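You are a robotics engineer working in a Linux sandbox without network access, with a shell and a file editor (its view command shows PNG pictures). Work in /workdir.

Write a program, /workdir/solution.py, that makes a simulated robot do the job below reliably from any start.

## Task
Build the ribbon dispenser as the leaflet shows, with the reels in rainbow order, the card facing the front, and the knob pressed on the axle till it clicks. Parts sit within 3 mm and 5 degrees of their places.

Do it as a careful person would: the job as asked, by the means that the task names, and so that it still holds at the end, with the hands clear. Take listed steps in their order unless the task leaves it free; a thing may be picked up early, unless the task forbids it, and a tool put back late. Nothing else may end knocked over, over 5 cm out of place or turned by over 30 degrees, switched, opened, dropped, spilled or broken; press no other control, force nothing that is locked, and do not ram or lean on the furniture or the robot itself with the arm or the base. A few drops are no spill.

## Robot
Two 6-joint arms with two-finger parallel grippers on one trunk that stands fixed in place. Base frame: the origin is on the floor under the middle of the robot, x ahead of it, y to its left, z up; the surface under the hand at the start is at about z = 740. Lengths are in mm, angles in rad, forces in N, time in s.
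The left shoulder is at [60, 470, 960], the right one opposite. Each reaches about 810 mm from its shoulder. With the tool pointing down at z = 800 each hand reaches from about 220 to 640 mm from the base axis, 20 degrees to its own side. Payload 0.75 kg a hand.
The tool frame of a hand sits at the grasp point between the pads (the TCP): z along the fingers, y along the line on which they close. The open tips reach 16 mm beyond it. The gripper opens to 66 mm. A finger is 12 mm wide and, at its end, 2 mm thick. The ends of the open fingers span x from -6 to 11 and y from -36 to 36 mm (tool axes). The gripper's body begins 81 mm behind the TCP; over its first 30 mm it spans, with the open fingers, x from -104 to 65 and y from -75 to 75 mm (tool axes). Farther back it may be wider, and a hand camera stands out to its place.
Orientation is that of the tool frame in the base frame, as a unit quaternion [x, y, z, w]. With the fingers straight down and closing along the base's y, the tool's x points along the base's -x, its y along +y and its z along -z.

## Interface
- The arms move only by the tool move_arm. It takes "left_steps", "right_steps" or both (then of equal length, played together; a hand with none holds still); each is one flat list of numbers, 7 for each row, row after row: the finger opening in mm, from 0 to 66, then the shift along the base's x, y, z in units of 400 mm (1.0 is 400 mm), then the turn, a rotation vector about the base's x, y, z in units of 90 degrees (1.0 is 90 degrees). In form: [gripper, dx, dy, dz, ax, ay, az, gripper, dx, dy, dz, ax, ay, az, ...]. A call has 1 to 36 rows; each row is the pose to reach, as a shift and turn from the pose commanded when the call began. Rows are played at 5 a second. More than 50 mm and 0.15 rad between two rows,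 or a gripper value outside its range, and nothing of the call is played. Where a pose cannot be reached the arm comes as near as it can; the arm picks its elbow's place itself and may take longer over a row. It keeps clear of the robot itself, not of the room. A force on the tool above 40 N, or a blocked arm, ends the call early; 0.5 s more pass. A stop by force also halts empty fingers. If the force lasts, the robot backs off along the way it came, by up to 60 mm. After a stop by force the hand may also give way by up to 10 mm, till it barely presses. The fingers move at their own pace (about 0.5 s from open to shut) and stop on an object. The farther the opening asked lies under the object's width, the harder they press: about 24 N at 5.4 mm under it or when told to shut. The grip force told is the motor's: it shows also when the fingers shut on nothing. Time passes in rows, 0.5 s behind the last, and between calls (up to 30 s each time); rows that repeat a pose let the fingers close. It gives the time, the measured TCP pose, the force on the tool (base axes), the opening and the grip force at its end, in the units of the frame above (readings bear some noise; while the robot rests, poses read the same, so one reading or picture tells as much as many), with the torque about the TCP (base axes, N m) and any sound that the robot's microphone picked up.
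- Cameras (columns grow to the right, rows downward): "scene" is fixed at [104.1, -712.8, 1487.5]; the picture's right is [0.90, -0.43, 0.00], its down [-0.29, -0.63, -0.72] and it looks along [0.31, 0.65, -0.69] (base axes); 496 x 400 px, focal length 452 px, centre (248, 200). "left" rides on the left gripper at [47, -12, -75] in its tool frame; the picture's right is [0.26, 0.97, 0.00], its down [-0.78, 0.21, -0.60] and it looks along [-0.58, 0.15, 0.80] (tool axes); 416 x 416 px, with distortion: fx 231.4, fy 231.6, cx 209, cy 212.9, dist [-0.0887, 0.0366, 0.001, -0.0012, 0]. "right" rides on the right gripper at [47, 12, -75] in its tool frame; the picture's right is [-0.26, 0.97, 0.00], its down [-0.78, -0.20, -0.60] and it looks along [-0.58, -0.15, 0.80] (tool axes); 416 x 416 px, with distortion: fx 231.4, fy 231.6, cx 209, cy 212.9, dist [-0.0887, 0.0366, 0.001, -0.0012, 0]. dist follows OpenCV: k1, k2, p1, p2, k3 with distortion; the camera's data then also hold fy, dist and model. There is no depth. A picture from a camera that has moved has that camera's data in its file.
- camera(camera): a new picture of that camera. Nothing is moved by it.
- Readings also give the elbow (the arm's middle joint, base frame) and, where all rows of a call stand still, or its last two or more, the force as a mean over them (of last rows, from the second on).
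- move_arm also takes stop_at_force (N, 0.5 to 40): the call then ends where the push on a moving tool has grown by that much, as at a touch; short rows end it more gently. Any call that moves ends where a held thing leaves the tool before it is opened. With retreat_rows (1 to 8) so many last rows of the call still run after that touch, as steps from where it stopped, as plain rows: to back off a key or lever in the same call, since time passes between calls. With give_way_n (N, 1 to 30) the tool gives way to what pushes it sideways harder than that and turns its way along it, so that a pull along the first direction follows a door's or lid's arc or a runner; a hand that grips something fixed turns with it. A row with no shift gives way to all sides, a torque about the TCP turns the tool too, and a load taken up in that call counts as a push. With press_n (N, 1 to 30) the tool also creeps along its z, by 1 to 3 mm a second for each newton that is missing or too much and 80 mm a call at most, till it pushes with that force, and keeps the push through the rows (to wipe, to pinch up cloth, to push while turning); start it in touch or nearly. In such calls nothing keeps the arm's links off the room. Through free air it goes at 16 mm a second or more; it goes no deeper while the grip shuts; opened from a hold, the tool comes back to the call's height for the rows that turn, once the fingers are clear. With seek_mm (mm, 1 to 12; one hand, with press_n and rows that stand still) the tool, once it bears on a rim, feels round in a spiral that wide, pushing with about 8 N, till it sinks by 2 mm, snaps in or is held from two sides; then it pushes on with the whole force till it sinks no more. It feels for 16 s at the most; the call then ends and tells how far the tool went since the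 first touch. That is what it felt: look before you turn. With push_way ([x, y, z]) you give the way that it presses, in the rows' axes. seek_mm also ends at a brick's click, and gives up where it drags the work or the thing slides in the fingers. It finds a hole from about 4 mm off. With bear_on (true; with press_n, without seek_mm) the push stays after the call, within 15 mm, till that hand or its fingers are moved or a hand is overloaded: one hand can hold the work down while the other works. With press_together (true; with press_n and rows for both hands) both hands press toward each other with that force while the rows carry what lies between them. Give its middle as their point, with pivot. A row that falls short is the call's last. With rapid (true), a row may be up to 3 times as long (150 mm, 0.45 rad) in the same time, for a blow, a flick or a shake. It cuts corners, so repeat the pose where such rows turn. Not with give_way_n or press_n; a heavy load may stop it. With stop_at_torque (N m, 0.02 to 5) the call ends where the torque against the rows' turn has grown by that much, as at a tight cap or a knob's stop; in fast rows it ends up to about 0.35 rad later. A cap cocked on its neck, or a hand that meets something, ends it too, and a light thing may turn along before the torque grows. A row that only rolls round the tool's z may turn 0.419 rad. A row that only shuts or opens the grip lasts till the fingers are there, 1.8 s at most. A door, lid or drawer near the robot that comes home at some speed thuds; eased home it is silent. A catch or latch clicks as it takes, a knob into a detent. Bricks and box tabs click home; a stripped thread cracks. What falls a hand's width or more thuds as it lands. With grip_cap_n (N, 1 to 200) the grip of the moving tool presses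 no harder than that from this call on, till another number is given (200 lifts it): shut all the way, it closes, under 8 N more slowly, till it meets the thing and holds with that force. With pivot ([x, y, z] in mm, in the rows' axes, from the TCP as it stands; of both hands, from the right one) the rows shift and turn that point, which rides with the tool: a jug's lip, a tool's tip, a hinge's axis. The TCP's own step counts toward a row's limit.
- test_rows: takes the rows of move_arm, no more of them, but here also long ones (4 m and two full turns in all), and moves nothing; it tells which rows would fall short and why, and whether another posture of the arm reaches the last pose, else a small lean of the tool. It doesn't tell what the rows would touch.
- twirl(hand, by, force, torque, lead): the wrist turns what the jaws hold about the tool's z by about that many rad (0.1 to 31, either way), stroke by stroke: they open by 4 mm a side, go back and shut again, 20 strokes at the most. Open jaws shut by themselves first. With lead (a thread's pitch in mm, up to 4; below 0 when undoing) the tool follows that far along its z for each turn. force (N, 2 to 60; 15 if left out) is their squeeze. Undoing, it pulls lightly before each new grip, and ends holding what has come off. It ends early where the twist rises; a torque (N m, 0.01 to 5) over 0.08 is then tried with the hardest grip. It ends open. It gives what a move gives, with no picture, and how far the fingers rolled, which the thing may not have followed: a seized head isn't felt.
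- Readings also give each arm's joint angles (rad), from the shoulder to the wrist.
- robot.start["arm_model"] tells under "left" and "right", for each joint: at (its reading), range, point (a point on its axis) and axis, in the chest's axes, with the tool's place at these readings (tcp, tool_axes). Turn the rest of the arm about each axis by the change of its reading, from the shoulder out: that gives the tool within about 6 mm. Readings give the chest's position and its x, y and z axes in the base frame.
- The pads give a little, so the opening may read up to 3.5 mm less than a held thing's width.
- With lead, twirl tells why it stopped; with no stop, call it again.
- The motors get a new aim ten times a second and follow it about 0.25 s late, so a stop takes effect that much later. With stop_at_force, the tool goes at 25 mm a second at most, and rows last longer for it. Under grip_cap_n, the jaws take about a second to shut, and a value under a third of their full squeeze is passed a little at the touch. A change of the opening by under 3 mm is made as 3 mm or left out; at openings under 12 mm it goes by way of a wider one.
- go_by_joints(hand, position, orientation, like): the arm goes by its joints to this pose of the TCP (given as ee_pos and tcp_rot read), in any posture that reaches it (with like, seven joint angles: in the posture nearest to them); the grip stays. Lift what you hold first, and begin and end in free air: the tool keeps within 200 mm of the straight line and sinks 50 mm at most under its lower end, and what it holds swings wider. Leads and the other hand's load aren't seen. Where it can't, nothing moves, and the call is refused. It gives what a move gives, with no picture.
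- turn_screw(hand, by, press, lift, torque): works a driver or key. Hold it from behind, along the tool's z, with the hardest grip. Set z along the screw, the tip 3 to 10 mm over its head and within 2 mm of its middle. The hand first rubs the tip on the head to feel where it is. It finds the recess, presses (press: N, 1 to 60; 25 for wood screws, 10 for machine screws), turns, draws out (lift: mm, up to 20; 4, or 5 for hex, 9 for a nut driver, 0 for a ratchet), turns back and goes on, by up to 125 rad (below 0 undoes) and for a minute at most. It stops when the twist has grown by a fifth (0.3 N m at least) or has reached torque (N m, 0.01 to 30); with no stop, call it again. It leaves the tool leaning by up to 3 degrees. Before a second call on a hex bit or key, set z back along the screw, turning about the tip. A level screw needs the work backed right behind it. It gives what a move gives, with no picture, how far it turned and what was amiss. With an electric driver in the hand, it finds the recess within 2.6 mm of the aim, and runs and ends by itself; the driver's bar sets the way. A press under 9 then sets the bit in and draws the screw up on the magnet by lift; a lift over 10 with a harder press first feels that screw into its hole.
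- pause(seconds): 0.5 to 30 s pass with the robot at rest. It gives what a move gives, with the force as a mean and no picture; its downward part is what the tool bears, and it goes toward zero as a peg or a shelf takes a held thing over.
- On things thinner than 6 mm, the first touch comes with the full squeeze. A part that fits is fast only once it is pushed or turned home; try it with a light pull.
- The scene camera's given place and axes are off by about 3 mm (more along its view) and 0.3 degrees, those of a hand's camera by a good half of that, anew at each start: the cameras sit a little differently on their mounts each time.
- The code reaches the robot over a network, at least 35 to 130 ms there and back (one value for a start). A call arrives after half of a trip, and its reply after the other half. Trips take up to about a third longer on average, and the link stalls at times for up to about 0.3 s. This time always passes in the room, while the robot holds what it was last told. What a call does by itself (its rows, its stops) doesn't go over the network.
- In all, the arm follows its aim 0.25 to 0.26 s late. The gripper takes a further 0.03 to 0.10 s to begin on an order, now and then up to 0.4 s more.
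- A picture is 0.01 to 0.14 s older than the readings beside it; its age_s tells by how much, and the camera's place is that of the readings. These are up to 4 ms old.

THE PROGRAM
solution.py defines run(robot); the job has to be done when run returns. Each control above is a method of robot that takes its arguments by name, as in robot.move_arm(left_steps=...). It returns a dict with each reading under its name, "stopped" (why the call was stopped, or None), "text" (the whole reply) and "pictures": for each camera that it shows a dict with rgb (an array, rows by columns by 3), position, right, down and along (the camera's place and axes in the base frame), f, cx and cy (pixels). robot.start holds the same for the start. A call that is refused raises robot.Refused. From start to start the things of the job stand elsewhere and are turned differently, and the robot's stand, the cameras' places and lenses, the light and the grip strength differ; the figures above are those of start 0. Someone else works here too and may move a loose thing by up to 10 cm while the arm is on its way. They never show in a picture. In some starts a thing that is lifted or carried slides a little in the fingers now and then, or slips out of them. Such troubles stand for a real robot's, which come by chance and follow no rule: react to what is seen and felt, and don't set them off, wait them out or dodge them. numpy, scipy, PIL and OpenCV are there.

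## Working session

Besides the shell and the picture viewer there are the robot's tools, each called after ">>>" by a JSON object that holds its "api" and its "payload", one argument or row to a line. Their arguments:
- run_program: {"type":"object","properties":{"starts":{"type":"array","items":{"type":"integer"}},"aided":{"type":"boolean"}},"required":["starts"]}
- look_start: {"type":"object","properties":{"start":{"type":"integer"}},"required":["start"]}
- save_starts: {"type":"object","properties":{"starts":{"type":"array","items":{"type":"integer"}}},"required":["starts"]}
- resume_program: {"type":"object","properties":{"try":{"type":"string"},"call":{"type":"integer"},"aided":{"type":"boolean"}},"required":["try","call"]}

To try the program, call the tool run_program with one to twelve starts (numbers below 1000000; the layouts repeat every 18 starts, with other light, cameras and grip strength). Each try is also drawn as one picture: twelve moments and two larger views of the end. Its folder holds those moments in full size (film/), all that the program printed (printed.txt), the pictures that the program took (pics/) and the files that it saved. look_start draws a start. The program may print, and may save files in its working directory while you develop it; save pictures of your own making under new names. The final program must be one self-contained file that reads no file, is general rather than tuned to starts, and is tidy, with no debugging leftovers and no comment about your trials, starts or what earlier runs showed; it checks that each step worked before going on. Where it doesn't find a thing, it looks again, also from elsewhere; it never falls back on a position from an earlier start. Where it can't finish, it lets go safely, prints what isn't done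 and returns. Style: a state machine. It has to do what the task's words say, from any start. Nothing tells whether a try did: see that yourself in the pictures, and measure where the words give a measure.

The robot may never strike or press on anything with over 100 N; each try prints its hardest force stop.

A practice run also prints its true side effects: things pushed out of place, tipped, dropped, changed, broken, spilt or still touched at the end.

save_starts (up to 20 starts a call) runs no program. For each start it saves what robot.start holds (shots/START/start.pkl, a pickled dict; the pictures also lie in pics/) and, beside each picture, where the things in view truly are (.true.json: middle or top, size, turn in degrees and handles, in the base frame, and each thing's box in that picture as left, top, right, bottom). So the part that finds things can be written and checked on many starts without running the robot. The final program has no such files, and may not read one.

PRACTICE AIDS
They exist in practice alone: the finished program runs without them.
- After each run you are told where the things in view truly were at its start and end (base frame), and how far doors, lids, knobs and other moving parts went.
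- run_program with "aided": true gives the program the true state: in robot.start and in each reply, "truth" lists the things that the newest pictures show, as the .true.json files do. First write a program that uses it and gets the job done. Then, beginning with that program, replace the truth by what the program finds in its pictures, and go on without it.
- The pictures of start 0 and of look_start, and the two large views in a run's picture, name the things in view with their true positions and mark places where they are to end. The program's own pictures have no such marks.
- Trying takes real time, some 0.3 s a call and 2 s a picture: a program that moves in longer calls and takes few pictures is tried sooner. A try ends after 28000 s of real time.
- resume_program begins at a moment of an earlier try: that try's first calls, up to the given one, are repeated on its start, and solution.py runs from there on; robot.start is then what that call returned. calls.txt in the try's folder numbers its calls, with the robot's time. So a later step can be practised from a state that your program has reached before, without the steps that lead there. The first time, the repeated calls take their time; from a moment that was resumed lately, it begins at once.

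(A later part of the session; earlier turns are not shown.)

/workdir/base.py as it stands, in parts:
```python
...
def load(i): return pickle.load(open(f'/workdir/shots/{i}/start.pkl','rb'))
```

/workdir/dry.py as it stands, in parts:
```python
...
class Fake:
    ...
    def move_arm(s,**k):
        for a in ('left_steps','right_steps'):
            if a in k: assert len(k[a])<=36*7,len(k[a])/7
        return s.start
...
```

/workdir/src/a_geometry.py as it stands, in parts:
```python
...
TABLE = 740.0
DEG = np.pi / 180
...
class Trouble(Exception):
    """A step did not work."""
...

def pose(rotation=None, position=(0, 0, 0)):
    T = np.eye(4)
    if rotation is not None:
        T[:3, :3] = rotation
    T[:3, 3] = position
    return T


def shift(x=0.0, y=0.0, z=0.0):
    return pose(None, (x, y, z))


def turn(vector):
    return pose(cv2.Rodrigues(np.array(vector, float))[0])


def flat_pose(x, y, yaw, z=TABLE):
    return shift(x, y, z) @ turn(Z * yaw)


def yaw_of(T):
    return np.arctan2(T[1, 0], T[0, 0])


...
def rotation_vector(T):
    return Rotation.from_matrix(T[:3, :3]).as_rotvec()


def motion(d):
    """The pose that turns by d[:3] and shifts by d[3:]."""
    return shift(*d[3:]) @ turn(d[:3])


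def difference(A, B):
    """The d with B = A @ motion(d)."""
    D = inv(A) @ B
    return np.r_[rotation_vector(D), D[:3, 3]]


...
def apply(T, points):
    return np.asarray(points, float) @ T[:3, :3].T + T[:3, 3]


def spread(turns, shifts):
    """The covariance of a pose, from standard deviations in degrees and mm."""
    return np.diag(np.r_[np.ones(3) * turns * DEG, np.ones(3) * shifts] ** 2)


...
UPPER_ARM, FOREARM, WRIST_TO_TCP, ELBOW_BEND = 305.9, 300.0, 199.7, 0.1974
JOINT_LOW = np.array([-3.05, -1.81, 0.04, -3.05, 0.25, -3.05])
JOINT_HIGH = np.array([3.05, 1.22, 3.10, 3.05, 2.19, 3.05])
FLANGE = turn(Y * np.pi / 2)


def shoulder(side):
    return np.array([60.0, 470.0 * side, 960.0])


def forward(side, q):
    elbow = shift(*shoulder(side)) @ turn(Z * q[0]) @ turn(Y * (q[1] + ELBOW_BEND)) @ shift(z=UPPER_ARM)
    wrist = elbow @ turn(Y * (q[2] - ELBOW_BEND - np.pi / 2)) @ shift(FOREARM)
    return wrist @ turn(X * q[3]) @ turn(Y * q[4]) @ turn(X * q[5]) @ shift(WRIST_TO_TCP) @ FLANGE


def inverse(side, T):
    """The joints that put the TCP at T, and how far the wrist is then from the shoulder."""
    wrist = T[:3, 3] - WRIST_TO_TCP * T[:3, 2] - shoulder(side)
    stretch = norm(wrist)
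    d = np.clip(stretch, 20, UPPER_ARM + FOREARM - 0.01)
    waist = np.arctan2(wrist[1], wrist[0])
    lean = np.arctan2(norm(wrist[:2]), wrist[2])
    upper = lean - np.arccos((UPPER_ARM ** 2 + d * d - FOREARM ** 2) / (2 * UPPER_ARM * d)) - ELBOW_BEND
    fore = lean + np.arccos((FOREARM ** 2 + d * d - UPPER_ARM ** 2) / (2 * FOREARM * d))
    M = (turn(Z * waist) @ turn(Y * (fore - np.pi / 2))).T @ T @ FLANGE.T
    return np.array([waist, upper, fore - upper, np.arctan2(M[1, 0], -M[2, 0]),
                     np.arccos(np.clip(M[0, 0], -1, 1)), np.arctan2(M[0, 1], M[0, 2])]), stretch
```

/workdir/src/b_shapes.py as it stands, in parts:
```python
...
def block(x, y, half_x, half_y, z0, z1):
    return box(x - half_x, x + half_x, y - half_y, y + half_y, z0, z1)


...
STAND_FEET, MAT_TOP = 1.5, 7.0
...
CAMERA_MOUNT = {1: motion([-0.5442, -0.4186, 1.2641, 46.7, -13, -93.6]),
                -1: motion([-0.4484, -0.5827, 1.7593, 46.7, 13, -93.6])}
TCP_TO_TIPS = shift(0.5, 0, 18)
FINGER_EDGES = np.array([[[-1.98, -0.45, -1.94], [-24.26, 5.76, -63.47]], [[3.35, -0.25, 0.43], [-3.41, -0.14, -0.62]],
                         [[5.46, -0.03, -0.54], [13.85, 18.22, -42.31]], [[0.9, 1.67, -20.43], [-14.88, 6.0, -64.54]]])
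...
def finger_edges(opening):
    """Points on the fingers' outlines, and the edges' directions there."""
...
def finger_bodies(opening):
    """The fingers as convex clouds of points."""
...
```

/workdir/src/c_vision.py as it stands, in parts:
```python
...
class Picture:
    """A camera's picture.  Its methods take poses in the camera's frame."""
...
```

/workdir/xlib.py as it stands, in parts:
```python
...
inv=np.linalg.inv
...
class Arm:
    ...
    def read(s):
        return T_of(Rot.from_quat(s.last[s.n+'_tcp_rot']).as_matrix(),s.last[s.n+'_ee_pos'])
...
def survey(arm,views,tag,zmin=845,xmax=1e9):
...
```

```bash
cd /workdir && cat t17.py; ls start0/pics runs/008_start17 runs/004_start11 runs/005_start6; python3 -c "
import json
print(json.dumps(json.load(open('shots/0/pics/000_scene.true.json')))[:6000])"; ls shots/0 shots/0/pics
```

```text
from xlib import *
from kits import kitpose
np.set_printoptions(suppress=True,linewidth=200,precision=0)
SH={1:np.array([60,470,960.]),-1:np.array([60,-470,960.])}
def need(side,P,head,tilts,lever=218):
    "P (...,3) fingertip; head heading angle; returns best wrist distance for each tilt"
    t=np.radians(tilts)[:,None]; 
    w=np.stack([P[...,0]-lever*np.sin(t)*np.cos(head),P[...,1]-lever*np.sin(t)*np.sin(head),P[...,2]+lever*np.cos(t)],-1)-SH[side]
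    d=np.linalg.norm(w,axis=-1); return np.where(np.hypot(w[...,0],w[...,1])<200,999,d)
def corners(T,x0,x1,y0,y1): return np.array([(T@[x,y,0,1])[:2] for x,y in ((x0,y0),(x1,y0),(x1,y1),(x0,y1))])
import sys
TM=float(sys.argv[1])
for i in range(18):
    tr=json.load(open(f'shots/{i}/pics/000_scene.true.json'))['things']; KL=kitpose(tr,'reel'); KR=kitpose(tr,'divider'); st=[t for t in tr if 'stand' in t['name']][0]
    CL=corners(KL,-178.5,101.5,-135,145); CR=corners(KR,-230,50,-140,140); xe=min(CL[:,0].min(),CR[:,0].min())
    X,Y,A=[a.ravel() for a in np.meshgrid(np.arange(xe+55,xe+230,5.),np.arange(-250,250,5.),np.radians(np.arange(-180,180,5.)))]
    at=lambda x,y,z:np.c_[X+x*np.cos(A)-y*np.sin(A),Y+x*np.sin(A)+y*np.cos(A),X*0+740+z]
    ok_=np.ones(len(X),bool)
    for x in (-108,108):
        for y in (-55,55):
            p=at(x,y,0); ok_&=(p[:,0]>xe)&(((p-KL[:3,3])@KL[:3,1])<-135-8)&(((p-KR[:3,3])@KR[:3,1])>148)
    X,Y,A=X[ok_],Y[ok_],A[ok_]; T=np.arange(-20,TM+1,5.); D={}
    D['reel']=np.max([np.min([need(1,at(x,21,50),A+s*np.pi/2,T) for s in (1,-1)],(0,1)) for x in (-87.5,87.5)],0)
    pk=np.max([need(-1,(KR@[0,y,62,1])[None,:3],0,T) for y in (-114,114)],0)
    D['div']=np.max([np.min([np.maximum(pk,need(-1,at(x,21,68),A+s*np.pi/2,T)) for s in (1,-1)],(0,1)) for x in (-75,75)],0)
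    D['axle']=np.max([need(-1,at(x,21,35),A+np.pi,T) for x in (115,350)],0)[T>=0].min(0)
    D['knob']=need(1,at(-135,21,35),A,T)[T>=0].min(0)
    D['bar']=np.min([need(-1,at(0,-25,28),A+s,T) for s in (0,np.pi)],(0,1))
    D['card']=np.min([need(1,at(0,-47,32),A+s,T) for s in (0,np.pi)],(0,1))
    W=np.max(list(D.values()),0); k=W.argmin(); k9=np.where(np.abs(A+np.pi/2)<.01,W,9999).argmin()
    print(i,'from',st['centre'][:2],st['yaw'],'xe',round(xe),'best',np.array([X[k],Y[k],np.degrees(A[k])]),{n:round(v[k]) for n,v in D.items()},'| -90:',round(W[k9]),'| yaws ok',np.unique(np.degrees(A[W<590]).round())[[0,-1]] if (W<590).any() else None,(W<590).sum())
runs/004_start11:
calls.txt
film
film.png
log.pkl
pics
printed.txt
solution.py

runs/005_start6:
calls.txt
film
film.png
log.pkl
pics
printed.txt
solution.py

runs/008_start17:
calls.txt
film
film.png
log.pkl
pics
printed.txt
solution.py

start0/pics:
000_left.json
000_left.png
000_right.json
000_right.png
000_scene.json
000_scene.png
{"time_s": 0.0, "things": [{"name": "ribbon stand", "centre": [409.0, -47.0, 776.0], "size": [216.0, 110.0, 72.0], "yaw": 149.0, "tilt": 0, "foot_top_z": [740.0, 811.0], "box": [194, 187, 293, 233]}, {"name": "ribbon reel", "centre": [515.0, 331.0, 772.0], "size": [50.0, 50.0, 14.0], "yaw": 179.0, "tilt": 90, "foot_top_z": [747.0, 798.0]}, {"name": "ribbon reel", "centre": [419.0, 272.0, 772.0], "size": [50.0, 50.0, 14.0], "yaw": 179.0, "tilt": 90, "foot_top_z": [747.0, 798.0], "box": [190, 117, 209, 135]}, {"name": "ribbon reel", "centre": [514.0, 211.0, 772.0], "size": [50.0, 50.0, 14.0], "yaw": 179.0, "tilt": 90, "foot_top_z": [747.0, 798.0], "box": [234, 121, 250, 137]}, {"name": "ribbon reel", "centre": [420.0, 392.0, 772.0], "size": [50.0, 50.0, 14.0], "yaw": 179.0, "tilt": 90, "foot_top_z":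 [747.0, 798.0], "box": [176, 96, 194, 113]}, {"name": "ribbon reel", "centre": [419.0, 212.0, 772.0], "size": [50.0, 50.0, 14.0], "yaw": 179.0, "tilt": 90, "foot_top_z": [747.0, 798.0], "box": [197, 129, 217, 147]}, {"name": "ribbon reel", "centre": [514.0, 271.0, 772.0], "size": [50.0, 50.0, 14.0], "yaw": 179.0, "tilt": 90, "foot_top_z": [747.0, 798.0], "box": [222, 110, 240, 123]}, {"name": "ribbon reel", "centre": [420.0, 332.0, 772.0], "size": [50.0, 50.0, 14.0], "yaw": 179.0, "tilt": 90, "foot_top_z": [747.0, 798.0], "box": [183, 106, 201, 123]}, {"name": "ribbon reel", "centre": [515.0, 391.0, 772.0], "size": [50.0, 50.0, 14.0], "yaw": 179.0, "tilt": 90, "foot_top_z": [747.0, 798.0], "box": [209, 89, 216, 105]}, {"name": "plywood divider", "centre": [525.0, -212.0, 782.0], "size": [52.0, 3.0, 70.0], "yaw": 2.0, "tilt": 0, "foot_top_z": [747.0, 817.0], "box": [316, 219, 340, 244]}, {"name": "plywood divider", "centre": [526.0, -250.0, 782.0], "size": [52.0, 3.0, 70.0], "yaw": 2.0, "tilt": 0, "foot_top_z": [747.0, 817.0], "box": [327, 231, 350, 257]}, {"name": "plywood divider", "centre": [528.0, -288.0, 782.0], "size": [52.0, 3.0, 70.0], "yaw": 2.0, "tilt": 0, "foot_top_z": [747.0, 817.0], "box": [337, 244, 362, 270]}, {"name": "plywood divider", "centre": [529.0, -326.0, 782.0], "size": [52.0, 3.0, 70.0], "yaw": 2.0, "tilt": 0, "foot_top_z": [747.0, 817.0], "box": [349, 258, 374, 285]}, {"name": "plywood divider", "centre": [530.0, -364.0, 782.0], "size": [52.0, 3.0, 70.0], "yaw": 2.0, "tilt": 0, "foot_top_z": [747.0, 817.0], "box": [361, 273, 387, 299]}, {"name": "plywood divider", "centre": [532.0, -402.0, 782.0], "size": [52.0, 3.0, 70.0], "yaw": 2.0, "tilt": 0, "foot_top_z": [747.0, 817.0], "box": [373, 288, 400, 315]}, {"name": "plywood divider", "centre": [533.0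, -440.0, 782.0], "size": [52.0, 3.0, 70.0], "yaw": 2.0, "tilt": 0, "foot_top_z": [747.0, 817.0], "box": [387, 305, 415, 332]}]}
shots/0:
pics
start.pkl

shots/0/pics:
000_left.json
000_left.png
000_left.true.json
000_right.json
000_right.png
000_right.true.json
000_scene.json
000_scene.png
000_scene.true.json
```

View /workdir/start0/pics/000_scene.png

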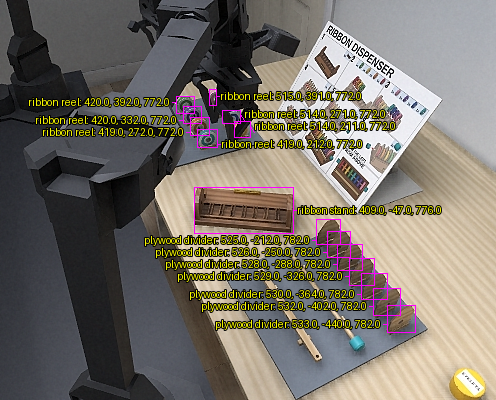

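```bash
cd /workdir && cat e4.py e5.py plot.py; ls runs/006_start2 runs/007_start11; head -c 1500 runs/007_start11/calls.txt; cat t14.py t15.py t16.py | head -80
```

```text
def run(robot):
    L=Arm(robot,'left'); R=Arm(robot,'right')
    st=[t for t in robot.start['truth'] if t['name']=='ribbon stand'][0]
    jgo(L,T_of(DOWN,[300,400,1050])); jgo(R,T_of(DOWN,[300,-400,1050]))
    A=R; side=-1
    T=T_of(orient(30,10),[st['centre'][0]+20,st['centre'][1],870]); jgo(A,T); shot(A,'first')
    q0=ik(side,T)[0]; amp=np.array([.025,.035,.045,.07,.07,.07])
    ramp=np.r_[np.arange(0,1.01,.2),np.arange(.9,-1.01,-.1),np.arange(-.9,.51,.1)]
    for a in ramp:
        play(A,[fk(side,q0+amp*a)]*3); shot(A,'ramp')
    robot.pause(seconds=5); play(A,[A.cmd]); shot(A,'pause')
    for sg in (1,-1):
      for hold in (1,2,3):
        P=[fk(side,q0+sg*amp*.6*a*(-1)**k) for k,a in enumerate(np.linspace(.9,0,10)) for _ in range(hold)]
        P2=[]; prev=A.cmd
        try: play(A,[fk(side,q0)]+P+[fk(side,q0)]); shot(A,'dither%d'%hold)
        except robot.Refused as e: print(e)
    dump()
def run(robot):
    L=Arm(robot,'left'); R=Arm(robot,'right')
    jgo(L,T_of(DOWN,[300,400,1050]))
    A=R; side=-1
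    T=T_of(orient(0,10),[450,-125,900]); jgo(A,T)
    q0=ik(side,T)[0]; amp=np.array([.025,.035,.045,.07,.07,.07])
    def do(P,tag,**k):
        play(A,P,**k); LOG.append((tag,A.cmd.copy(),A.last))
    for k in range(12): do([T]*2,'same')
    for a in np.r_[np.arange(0,.8,.02),np.arange(.8,0,-.02)]: do([fk(side,q0+amp*a)],'fine')
    for k in range(8):
        do([fk(side,q0+amp*a) for a in np.r_[np.linspace(0,-1,5),np.linspace(-1,0,5)]]+[T],'fast')
    for k in range(8):
        do([fk(side,q0+amp*a) for a in np.r_[np.linspace(0,-1,5),np.linspace(-1,0,25)]]+[T],'slow')
    for k in range(8):
        d=np.array([.008,.03,.012,.012,.012,.008])*(-1)**k
        do([fk(side,q0+d*a*(-1)**j) for j,a in enumerate(np.linspace(1,0,10)) for _ in range(2)]+[T],'dither')
    for k in range(30):
        P=T.copy(); P[1,3]+=.3*min(k,30-k); do([P]*2,'y')
    dump()
import numpy as np, cv2
from PIL import Image
def plot(panels,out='tmp/m.png',w=1400,h=190):
    ims=[]
    for title,series in panels:
        im=np.full((h,w,3),255,np.uint8); lo=min(np.min(s) for s in series); hi=max(np.max(s) for s in series)+1e-9; n=max(len(s) for s in series)
        Y=lambda v:int(h-8-(v-lo)/(hi-lo)*(h-16)); st=10**np.floor(np.log10((hi-lo)/1.5)); st=st/2 if (hi-lo)/st<4 else st
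        for g in np.arange(np.ceil(lo/st),hi/st)*st: cv2.line(im,(0,Y(g)),(w,Y(g)),(220,220,220)); cv2.putText(im,'%g'%round(g,4),(0,Y(g)),0,.35,(0,0,0))
        for s,c in zip(series,[(0,0,0),(255,0,0),(0,0,255),(0,160,0),(200,120,0),(200,0,200)]):
            P=np.array([(40+k*(w-50)//max(n-1,1),Y(v)) for k,v in enumerate(s)]); cv2.polylines(im,[P],False,c,1,16)
            for p in P: cv2.circle(im,tuple(int(x) for x in p),2,c,-1)
        cv2.putText(im,title,(50,14),0,.5,(0,0,0)); im[-1]=0; ims.append(im)
    Image.fromarray(np.vstack(ims)).save('/workdir/'+out)
runs/006_start2:
calls.txt
film
film.png
log.pkl
pics
printed.txt
solution.py

runs/007_start11:
calls.txt
film
film.png
log.pkl
pics
printed.txt
solution.py
1 2.5 s move_arm
2 4.7 s move_arm
3 5.7 s move_arm
4 6.7 s move_arm
5 7.7 s move_arm
6 8.7 s move_arm
7 9.6 s move_arm
8 10.6 s move_arm
9 11.6 s move_arm
10 12.6 s move_arm
11 13.5 s move_arm
12 14.5 s move_arm
13 15.4 s move_arm
14 16.4 s move_arm
15 17.1 s move_arm
16 17.9 s move_arm
17 18.7 s move_arm
18 19.4 s move_arm
19 20.3 s move_arm
20 21.0 s move_arm
21 21.9 s move_arm
22 22.6 s move_arm
23 23.4 s move_arm
24 24.2 s move_arm
25 24.9 s move_arm
26 25.7 s move_arm
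27 26.4 s move_arm
28 27.2 s move_arm
29 28.0 s move_arm
30 28.9 s move_arm
31 29.7 s move_arm
32 30.4 s move_arm
33 31.2 s move_arm
34 31.9 s move_arm
35 32.7 s move_arm
36 33.5 s move_arm
37 34.2 s move_arm
38 35.0 s move_arm
39 35.8 s move_arm
40 36.5 s move_arm
41 37.3 s move_arm
42 38.1 s move_arm
43 38.9 s move_arm
44 39.7 s move_arm
45 40.5 s move_arm
46 41.3 s move_arm
47 42.0 s move_arm
48 42.8 s move_arm
49 43.6 s move_arm
50 44.4 s move_arm
51 45.1 s move_arm
52 45.9 s move_arm
53 46.6 s move_arm
54 47.4 s move_arm
55 48.1 s move_arm
56 48.9 s move_arm
57 49.7 s move_arm
58 50.5 s move_arm
59 51.5 s move_arm
60 52.2 s move_arm
61 53.0 s move_arm
62 53.8 s move_arm
63 54.5 s move_arm
64 55.3 s move_arm
65 56.1 s move_arm
66 56.9 s move_arm
67 57.6 s move_arm
68 58.4 s move_arm
69 59.1 s move_arm
70 59.9 s move_arm
71 60.6 s move_arm
72 61.4 s move_arm
73 62.4 s move_arm
74 63.2 s move_arm
75 64.0 s move_arm
76 64.7 s move_arm
77 65.6 s move_arm
78 66.3 s move_arm
79 67.1 s move_arm
80 67.9 s move_from xlib import *
np.set_printoptions(suppress=True,linewidth=200,precision=3)
def readT(r,n): return T_of(Rot.from_quat(r[n+'_tcp_rot']).as_matrix(),r[n+'_ee_pos'])
def jac(side,q):
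    T=fk(side,q); return np.array([np.r_[(fk(side,q+e*1e-5)[:3,3]-T[:3,3])*1e2,logR(fk(side,q+e*1e-5)[:3,:3]@T[:3,:3].T)*1e5] for e in np.eye(6)]).T
for f in ('008_start17','005_start6'):
  L=pickle.load(open(f'runs/{f}/log.pkl','rb'))
  for n,side in (('left',1),('right',-1)):
    E=[];TQ=[]
    for l in L:
        if l[1]==n and l[0] not in('hand','self'):
            r=l[3]; q=ik(side,readT(r,n))[0]; qc=ik(side,l[4])[0]
            E.append(qc-q); TQ.append(jac(side,q).T@np.r_[r[n+'_wrist_force'],r[n+'_ft_torque']])
    E=np.array(E);TQ=np.array(TQ)
    if len(E)<3: continue
    print(f,n,'err mean',E.mean(0)*1e3,'std',E.std(0)*1e3); print(' tq mean',TQ.mean(0),'std',TQ.std(0)); print(' slope',[ (round(np.polyfit(E[:,j],TQ[:,j],1)[0],1),round(np.corrcoef(E[:,j],TQ[:,j])[0,1],2)) for j in range(6)])
print(L[3][3]['text'])
from xlib import *
np.set_printoptions(suppress=True,linewidth=200,precision=1)
def readT(r,n): return T_of(Rot.from_quat(r[n+'_tcp_rot']).as_matrix(),r[n+'_ee_pos'])
def jac(side,q):
    T=fk(side,q); return np.array([np.r_[(fk(side,q+e*1e-5)[:3,3]-T[:3,3])*1e2,logR(fk(side,q+e*1e-5)[:3,:3]@T[:3,:3].T)*1e5] for e in np.eye(6)]).T
L=pickle.load(open('runs/007_start11/log.pkl','rb')); n='right'; side=-1
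q0=ik(side,L[0][1])[0]
for k,(tag,c,r) in enumerate(L):
    if tag=='fine' and k%3 or tag=='y' and k%3 or tag=='same' and k%4: continue
    q=ik(side,readT(r,n))[0]; qc=ik(side,c)[0]
    print(tag,r['t'],'q',(q-q0)*1e3,'e',(qc-q)*1e3,'tq',np.round(10*jac(side,q).T@np.r_[r[n+'_wrist_force'],r[n+'_ft_torque']]),'p',np.array(r[n+'_ee_pos'])-c[:3,3])
from xlib import *
np.set_printoptions(suppress=True,linewidth=200,precision=1)
def readT(r,n): return T_of(Rot.from_quat(r[n+'_tcp_rot']).as_matrix(),r[n+'_ee_pos'])
L=pickle.load(open('runs/007_start11/log.pkl','rb')); n='right'; side=-1
q0=ik(side,L[0][1])[0]
J=np.array([r[n+'_joint angles'] for _,_,r in L])[:,[0,1,3,4,5,6]]; Q=np.array([ik(side,readT(r,n))[0] for _,_,r in L]); C=np.array([ik(side,c)[0] for _,c,r in L])
print(J[0]*1e3,Q[0]*1e3); sg=np.array([1,1,-1,1,1,1.]); sg=np.sign([np.corrcoef(J[:,j],Q[:,j])[0,1] for j in range(6)]); print(sg)
D=J*sg-Q; print(D.mean(0)*1e3,D.std(0)*1e3)
from plot import plot
plot([('joint %d'%j,[(C[:,j]-q0[j])*1e3,(Q[:,j]-q0[j])*1e3,(J[:,j]-q0[j])*1e3]) for j in range(6)])
```

```bash
cd /workdir && export OMP_NUM_THREADS=1 && python3 t16.py && python3 t14.py
```

```text
[ 771.  536. 1326. -124. 1150.  819.] [ 771.   534.1 1327.4 -123.6 1149.3  818.3]
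[1. 1. 1. 1. 1. 1.]
[-0.1  1.6 -1.9  0.9  0.8 -1.3] [0.6 0.7 1.4 1.  1.5 1.5]
008_start17 left err mean [ -1.416   9.585  -0.509  -2.528 -17.851   2.61 ] std [ 7.716 21.47  23.684 20.724 25.255 19.848]
 tq mean [ 0.115 -1.342 -1.425  0.027 -0.285 -0.   ] std [0.441 1.04  1.314 0.231 1.113 0.032]
 slope [(np.float64(-10.5), np.float64(-0.18)), (np.float64(-24.6), np.float64(-0.51)), (np.float64(-6.1), np.float64(-0.11)), (np.float64(-0.0), np.float64(-0.0)), (np.float64(2.5), np.float64(0.06)), (np.float64(-0.1), np.float64(-0.08))]
008_start17 right err mean [  4.253   6.995   2.054  -8.114 -12.236   7.373] std [ 4.984 21.217 20.807 12.894 19.88  13.115]
 tq mean [ 0.016 -1.511 -1.504  0.014 -0.343  0.009] std [0.307 1.067 1.282 0.196 0.796 0.026]
 slope [(np.float64(-10.2), np.float64(-0.16)), (np.float64(-25.4), np.float64(-0.5)), (np.float64(-12.9), np.float64(-0.21)), (np.float64(-0.9), np.float64(-0.06)), (np.float64(14.0), np.float64(0.35)), (np.float64(-0.0), np.float64(-0.03))]
005_start6 left err mean [ -5.418   4.788   3.423   9.937 -17.714  -7.381] std [ 6.113 20.069 24.636 16.357 24.771 16.058]
 tq mean [ 0.132 -1.871 -1.775 -0.003 -0.581  0.002] std [0.494 1.123 1.564 0.239 1.273 0.03 ]
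 slope [(np.float64(-4.5), np.float64(-0.06)), (np.float64(-18.0), np.float64(-0.32)), (np.float64(-14.0), np.float64(-0.22)), (np.float64(-5.5), np.float64(-0.38)), (np.float64(15.9), np.float64(0.31)), (np.float64(-0.8), np.float64(-0.41))]
t: 22.3
left_ee_pos: [423.4, 10.7, 848.6]
left_tcp_rot: [0.873, 0.457, -0.156, 0.067]
left_wrist_force: [3.7, -3.8, 3.7]
left_mean force: [2.65, -2.62, 3.17]
left_ft_torque: [0.25, 0.04, -0.05]
left_grip_width: 66.0
left_finger_force: 0.0
left_joint angles: [0.789, 0.951, 0.0, 0.782, 0.344, 1.382, -1.45]
left_elbow: [257.0, 271.9, 1086.1]
right_ee_pos: [301.3, -400.1, 1050.1]
right_tcp_rot: [0.003, 1.0, 0.004, -0.005]
right_wrist_force: [4.7, 1.6, 0.9]
right_mean force: [3.43, 1.47, 0.29]
right_ft_torque: [-0.05, 0.11, 0.01]
right_grip_width: 66.0
right_finger_force: 0.0
right_joint angles: [0.274, -0.349, 0.0, 1.962, 0.01, 1.539, 0.279]
right_elbow: [14.9, -483.0, 1262.1]
left joints allow a turn about the tool's z of: [1.571, -4.363]
chest position: [0.0, 0.1, 960.0]
chest axes: [[1.0, 0.0, 0.0], [0.0, 1.0, 0.0], [0.0, 0.0, 1.0]]
```

View /workdir/tmp/m.png

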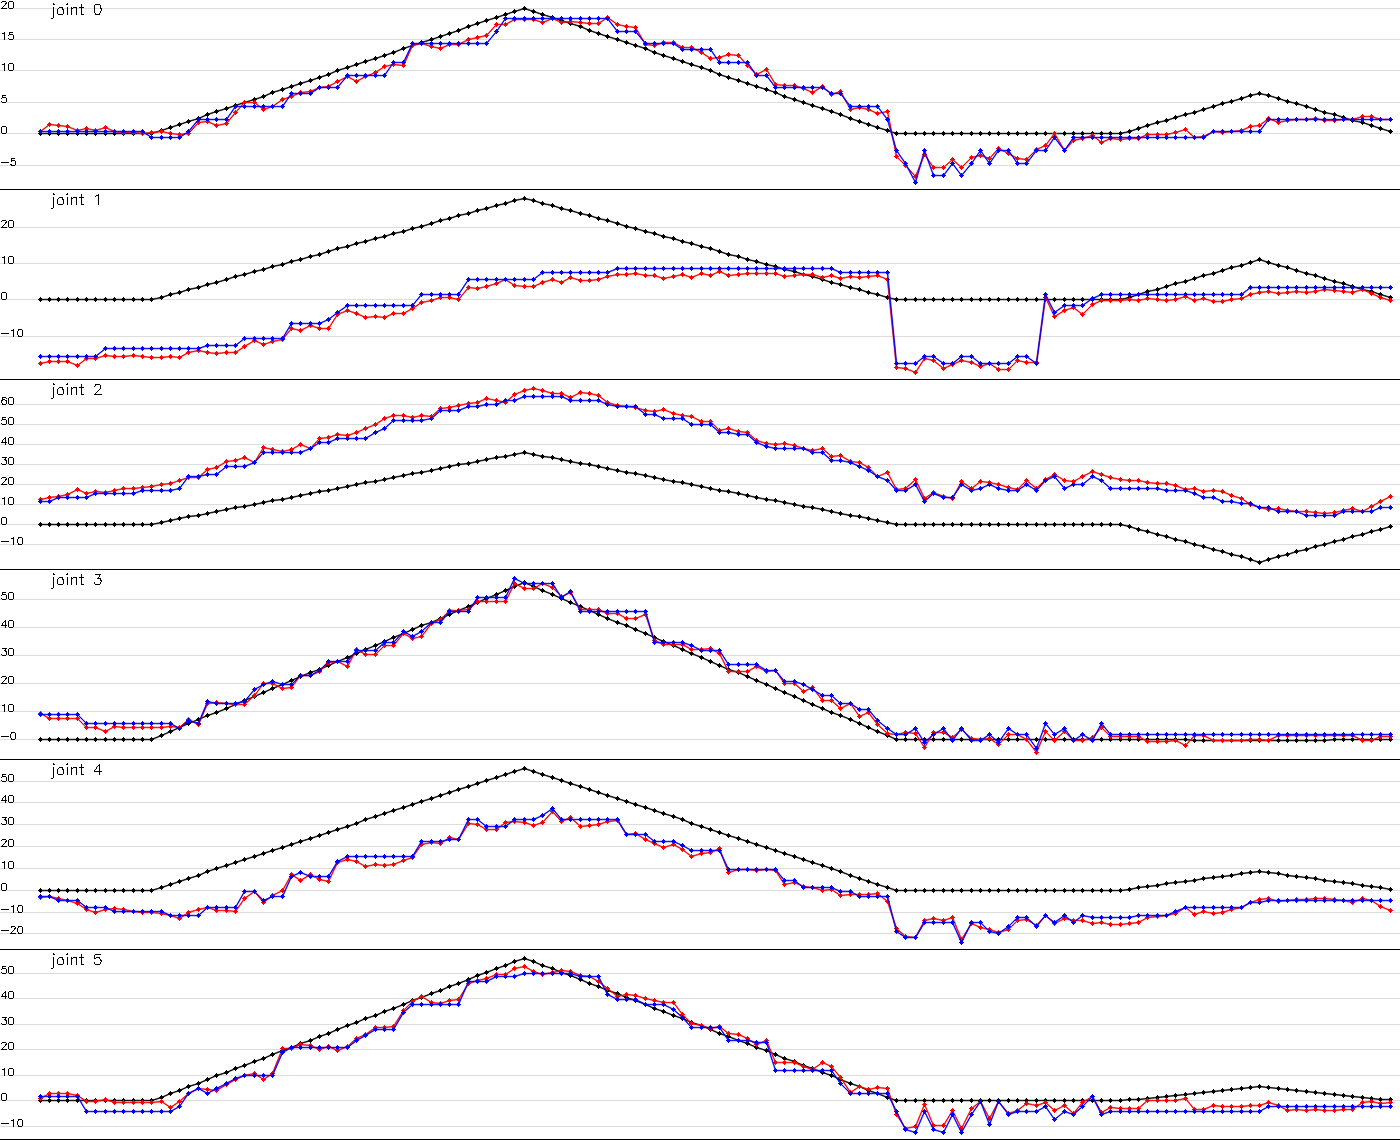

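```bash
cd /workdir && python3 - <<'EOF'
s=open('src/a_geometry.py').read()
i=s.index('def inverse(side, T):')
s=s[:i]+'''def inverse(side, T):
    """The joints that put the TCP at T (one pose or many), and how far the wrist is then from the shoulder."""
    across, closing, along = T[..., :3, 0], T[..., :3, 1], T[..., :3, 2]
    x, y, z = np.moveaxis(T[..., :3, 3] - WRIST_TO_TCP * along - shoulder(side), -1, 0)
    stretch = np.sqrt(x * x + y * y + z * z)
    d = np.clip(stretch, 20, UPPER_ARM + FOREARM - 0.01)
    waist, lean = np.arctan2(y, x), np.arctan2(np.hypot(x, y), z)
    upper = lean - np.arccos((UPPER_ARM ** 2 + d * d - FOREARM ** 2) / (2 * UPPER_ARM * d)) - ELBOW_BEND
    fore = lean + np.arccos((FOREARM ** 2 + d * d - UPPER_ARM ** 2) / (2 * FOREARM * d))
    ahead = np.stack([np.cos(waist) * np.sin(fore), np.sin(waist) * np.sin(fore), np.cos(fore)], -1)
    left = np.stack([-np.sin(waist), np.cos(waist), 0 * waist], -1)
    roll = np.arctan2(dot(left, along), -dot(np.cross(ahead, left), along))
    pitch = np.arccos(np.clip(dot(ahead, along), -1, 1))
    return np.stack([waist, upper, fore - upper, roll, pitch, np.arctan2(dot(ahead, closing), -dot(ahead, across))], -1), stretch


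def margin(side, T):
    """By how many mm the finger tips are within easy reach at T.  A joint near its limit counts as no reach."""
    q, stretch = inverse(side, T @ inv(TCP_TO_TIPS))
    free = np.minimum(q - JOINT_LOW, JOINT_HIGH - q).min(-1) - 0.12
    return np.minimum(np.minimum(EASY_REACH - stretch, stretch - 240), free * 300)
'''
s=s.replace("FLANGE = turn(Y * np.pi / 2)\n","FLANGE, TCP_TO_TIPS = turn(Y * np.pi / 2), shift(0.5, 0, 18)\nEASY_REACH = 588.0\n")
s=s.replace('''def pose(rotation=None''','''def dot(a, b):
    return (a * b).sum(-1)


def pose(rotation=None''')
s=s.replace('''def flat_pose(x, y, yaw, z=TABLE):
    return shift(x, y, z) @ turn(Z * yaw)
''','''def flat_pose(x, y, yaw, z=TABLE):
    """An upright pose, or an array of them."""
    T = np.zeros(np.shape(yaw) + (4, 4)) + np.eye(4)
    T[..., 0, 0], T[..., 0, 1], T[..., 1, 0], T[..., 1, 1] = np.cos(yaw), -np.sin(yaw), np.sin(yaw), np.cos(yaw)
    T[..., 0, 3], T[..., 1, 3], T[..., 2, 3] = x, y, z
    return T
''')
open('src/a_geometry.py','w').write(s)
s=open('src/b_shapes.py').read()
s=s.replace("TCP_TO_TIPS = shift(0.5, 0, 18)\n","")
open('src/b_shapes.py','w').write(s)
EOF
cat > src/d_survey.py <<'EOF'
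# ---------------------------------------------------------------- calibration

HEIGHTS = {'stand': TABLE + STAND_FEET, 'left mat': TABLE, 'right mat': TABLE}
PASSING = np.r_[[0.002] * 3, [0.4] * 3]


class Survey:
    """A Kalman filter over the arms' errors and the places of the stand and the mats.

    An arm has six joint offsets, a lasting error of the hand's pose, and a passing one that is new in each
    picture.  A place has x, y, yaw and z.
    """

    def __init__(self):
        arm = np.r_[[0.03] * 6, [0.003] * 3, [0.7] * 3, PASSING]
        sigmas = {'left': arm, 'right': arm, **{name: [100, 100, 1, 0.4] for name in HEIGHTS}}
        ends = np.cumsum([len(s) for s in sigmas.values()])
        self.index = {name: np.arange(end - len(sigmas[name]), end) for name, end in zip(sigmas, ends)}
        self.x, self.P = np.zeros(ends[-1]), np.diag(np.concatenate(list(sigmas.values())) ** 2)

    def reset(self, index, values, sigmas):
        self.x[index] = values
        self.P[index] = self.P[:, index] = 0
        self.P[index, index] = np.square(sigmas)

    def put(self, name, T, shifts, turns):
        """Assumes a place to be near T, within so many mm and degrees."""
        self.reset(self.index[name][:3], [T[0, 3], T[1, 3], yaw_of(T)], [shifts, shifts, turns * DEG])

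    def loosen(self, name, shifts, turns):
        index = self.index[name][:3]
        self.P[index, index] += np.square([shifts, shifts, turns * DEG])

    def place(self, name, x=None):
        values = (self.x if x is None else x)[self.index[name]]
        return flat_pose(*values[:3], HEIGHTS[name] + values[3])

    def hand(self, arm, reading, x=None):
        """Where the finger tips truly are when the TCP reads so."""
        e = (self.x if x is None else x)[self.index[arm.name]]
        return forward(arm.side, inverse(arm.side, reading)[0] + e[:6]) @ TCP_TO_TIPS @ motion(e[6:12] + e[12:])

    def reading(self, arm, hand):
        e = self.x[self.index[arm.name]]
        return forward(arm.side, inverse(arm.side, hand @ inv(TCP_TO_TIPS @ motion(e[6:12] + e[12:])))[0] - e[:6])

    def new_picture(self, arm):
        self.reset(self.index[arm.name][12:], 0, PASSING)

    def predict(self, arm, name, x):
        """A place's pose in the frame of the arm's camera, and its derivative by the state."""
        def seen(state):
            return inv(self.hand(arm, arm.reading, state) @ arm.mount) @ self.place(name, state)
        T, J = seen(x), np.zeros((6, len(x)))
        for k in np.r_[self.index[arm.name], self.index[name]]:
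            J[:, k] = difference(T, seen(x + 1e-4 * (np.arange(len(x)) == k))) * 1e4
        return T, J

    def expect(self, arm, name):
        T, J = self.predict(arm, name, self.x)
        return T, J @ self.P @ J.T

    def absorb(self, arm, name, prior, cov, fit):
        """Takes in what a fit has added to its prior."""
        information = inv(fit.cov) - inv(cov)
        pull, x = inv(cov) @ difference(prior, fit.pose), self.x
        for _ in range(2):
            T, J = self.predict(arm, name, x)
            gain = self.P @ J.T @ inv(np.eye(6) + information @ J @ self.P @ J.T)
            x = self.x + gain @ (pull + information @ (difference(T, fit.pose) + J @ (x - self.x)))
        P = self.P - gain @ information @ J @ self.P
        self.x, self.P = x, (P + P.T) / 2
EOF
cat > src/e_arm.py <<'EOF'
# ---------------------------------------------------------------- the arms

WIDE = 66.0


def offset(A, B):
    """The turn and the shift from A to B, in the base's axes."""
    return np.r_[rotation_vector(B @ inv(A)), B[:3, 3] - A[:3, 3]]


def moved(T, d):
    return pose(turn(d[:3])[:3, :3] @ T[:3, :3], T[:3, 3] + d[3:])


def raised(T, height):
    return shift(z=height) @ T


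def steps_between(A, B, step, turning=0.12):
    d = offset(A, B)
    n = int(max(norm(d[3:]) / step, norm(d[:3]) / turning)) + 1
    return [moved(A, d * k / n) for k in range(1, n + 1)]


class Rig:
    """The robot with its two arms."""

    def __init__(self, robot):
        self.robot, self.survey = robot, Survey()
        self.left, self.right = self.arms = Arm(self, 'left', 1), Arm(self, 'right', -1)

    def play(self, paths, **options):
        """Plays equally long lists of commanded poses, one for each arm that moves.  False if it was cut short."""
        for first in range(0, len(next(iter(paths.values()))), 36):
            rows = {arm.name + '_steps': arm.rows(path[first:first + 36]) for arm, path in paths.items()}
            reply = self.robot.move_arm(**rows, **options)
            self.reply, whole = reply, not reply['stopped']
            for arm in self.arms:
                arm.note(reply)
                if arm in paths:
                    arm.command = paths[arm][first:first + 36][-1] if whole else arm.reading
            if not whole:
                return False
        return True


class Arm:
    """An arm.  Goals are true poses of the finger tips; the reading and the command are the robot's own."""

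    def __init__(self, rig, name, side):
        self.rig, self.name, self.side = rig, name, side
        self.note(rig.robot.start)
        self.command, self.opening = self.reading, WIDE
        self.camera_to_tcp = inv(Picture(rig.robot.start['pictures'][name]).read_pose) @ self.reading
        self.mount, self.mount_cov = CAMERA_MOUNT[side], spread(0.25, [1.5, 1.5, 4])

    def note(self, reply):
        self.reading = pose(Rotation.from_quat(reply[self.name + '_tcp_rot']).as_matrix(), reply[self.name + '_ee_pos'])
        self.width = reply[self.name + '_grip_width']

    @property
    def hand(self):
        return self.rig.survey.hand(self, self.reading)

    @property
    def camera(self):
        return self.hand @ self.mount

    def rows(self, path):
        d = np.array([offset(self.command, T) for T in path])
        return np.c_[np.full(len(d), self.opening), d[:, 3:] / 400, d[:, :3] / (np.pi / 2)].ravel().tolist()

    def play(self, path, **options):
        return self.rig.play({self: path}, **options)

    def grip(self, opening, rows=3):
        self.opening = opening
        self.play([self.command] * rows)

    def travel(self, goal):
        """Goes through free air, by the joints, and no lower than the lower end of the way."""
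        end = self.rig.survey.reading(self, goal)
        a, b = inverse(self.side, self.command)[0], inverse(self.side, end)[0]
        path = [self.command]
        for share in np.linspace(0, 1, 121)[1:]:
            T = forward(self.side, a + (b - a) * share)
            T[2, 3] = max(T[2, 3], self.command[2, 3] + (end[2, 3] - self.command[2, 3]) * share)
            d = offset(path[-1], T)
            if norm(d[3:]) > 28 or norm(d[:3]) > 0.09 or share == 1:
                path += steps_between(path[-1], T, 45, 0.14)
        if not self.play(path[1:] + [end]):
            raise Trouble(f'the {self.name} arm was stopped on its way')

    def aim(self, goal):
        """The command that brings the hand to the goal, if it trails as it does now."""
        return moved(self.command, offset(self.reading, self.rig.survey.reading(self, goal)))

    def glide(self, goal, step=12.0, **options):
        """Goes along a straight line."""
        path = steps_between(self.command, self.aim(goal), step, 0.07)
        return self.play(path + path[-1:], **options)

    def look(self):
        picture = Picture(self.rig.robot.camera(camera=self.name)['pictures'][self.name])
        self.reading = picture.read_pose @ self.camera_to_tcp
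        self.rig.survey.new_picture(self)
        if self.opening == WIDE and self.mount_cov[5, 5] > 0.01:
            self.find_fingers(picture)
        picture.block(apply(inv(self.mount), cloud) for cloud in finger_bodies(self.width))
        return picture

    def find_fingers(self, picture):
        """Refines the camera's place on the hand by the outlines of the open fingers."""
        edges = Edges(*finger_edges(self.width))
        reaches = (9, 7, 5, 3, 2, 2) if self.mount_cov[5, 5] > 1 else (3, 2, 2)
        fit = picture.fit(lambda T: edges, inv(self.mount), self.mount_cov, reaches=reaches)
        if fit.score > 0.7:
            self.mount, self.mount_cov = inv(fit.pose), fit.cov
EOF
python3 - <<'EOF'
import pickle
s=pickle.load(open('/workdir/shots/0/start.pkl','rb'))
print({k:(v if k not in('pictures','text','arm_model') else '..') for k,v in s.items()})
print({k:v for k,v in s['pictures']['left'].items() if k!='rgb'})
EOF
grep -h -o "stopped[^,]*" -r runs/*/printed.txt | sort | uniq -c | head; grep -n "stop" runs/003_start0/printed.txt | grep -v "stop None" | head -5
```

```text
{'stopped': None, 'text': '..', 't': 0.0, 'left_ee_pos': [322.2, 149.5, 1048.6], 'left_tcp_rot': [0.0, 1.0, 0.004, -0.002], 'left_wrist_force': [0.1, 0.9, -0.9], 'left_ft_torque': [0.0, 0.02, 0.0], 'left_grip_width': 65.9, 'left_finger_force': 0.1, 'left_joint angles': [0.887, 0.192, 0.0, 1.36, 0.0, 1.599, 0.885], 'left_elbow': [133.0, 379.9, 1242.9], 'right_ee_pos': [315.2, -161.8, 1086.3], 'right_tcp_rot': [0.0, 1.0, -0.004, -0.002], 'right_wrist_force': [0.3, 0.3, -0.4], 'right_ft_torque': [0.03, -0.03, -0.01], 'right_grip_width': 65.9, 'right_finger_force': 0.0, 'right_joint angles': [0.88, 0.154, 0.0, 1.29, -0.002, 1.709, 0.878], 'right_elbow': [127.1, -389.0, 1246.8], 'chest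 position': [-0.2, 0.0, 960.0], 'chest axes': [[1.0, 0.0, 0.0], [0.0, 1.0, 0.0], [0.0, 0.0, 1.0]], 'pictures': '..', 'arm_model': '..'}
{'position': array([ 273.4,  136.2, 1124.3]), 'right': array([-0.2553,  0.9668,  0.0087]), 'down': array([0.7796, 0.2006, 0.5933]), 'along': array([ 0.5718,  0.1583, -0.8049]), 'f': 231.4, 'cx': 209.0, 'cy': 212.9, 'fy': 231.6, 'dist': array([-0.0887,  0.0366,  0.001 , -0.0012,  0.    ]), 'model': 'radial', 'age_s': 0.03}
```

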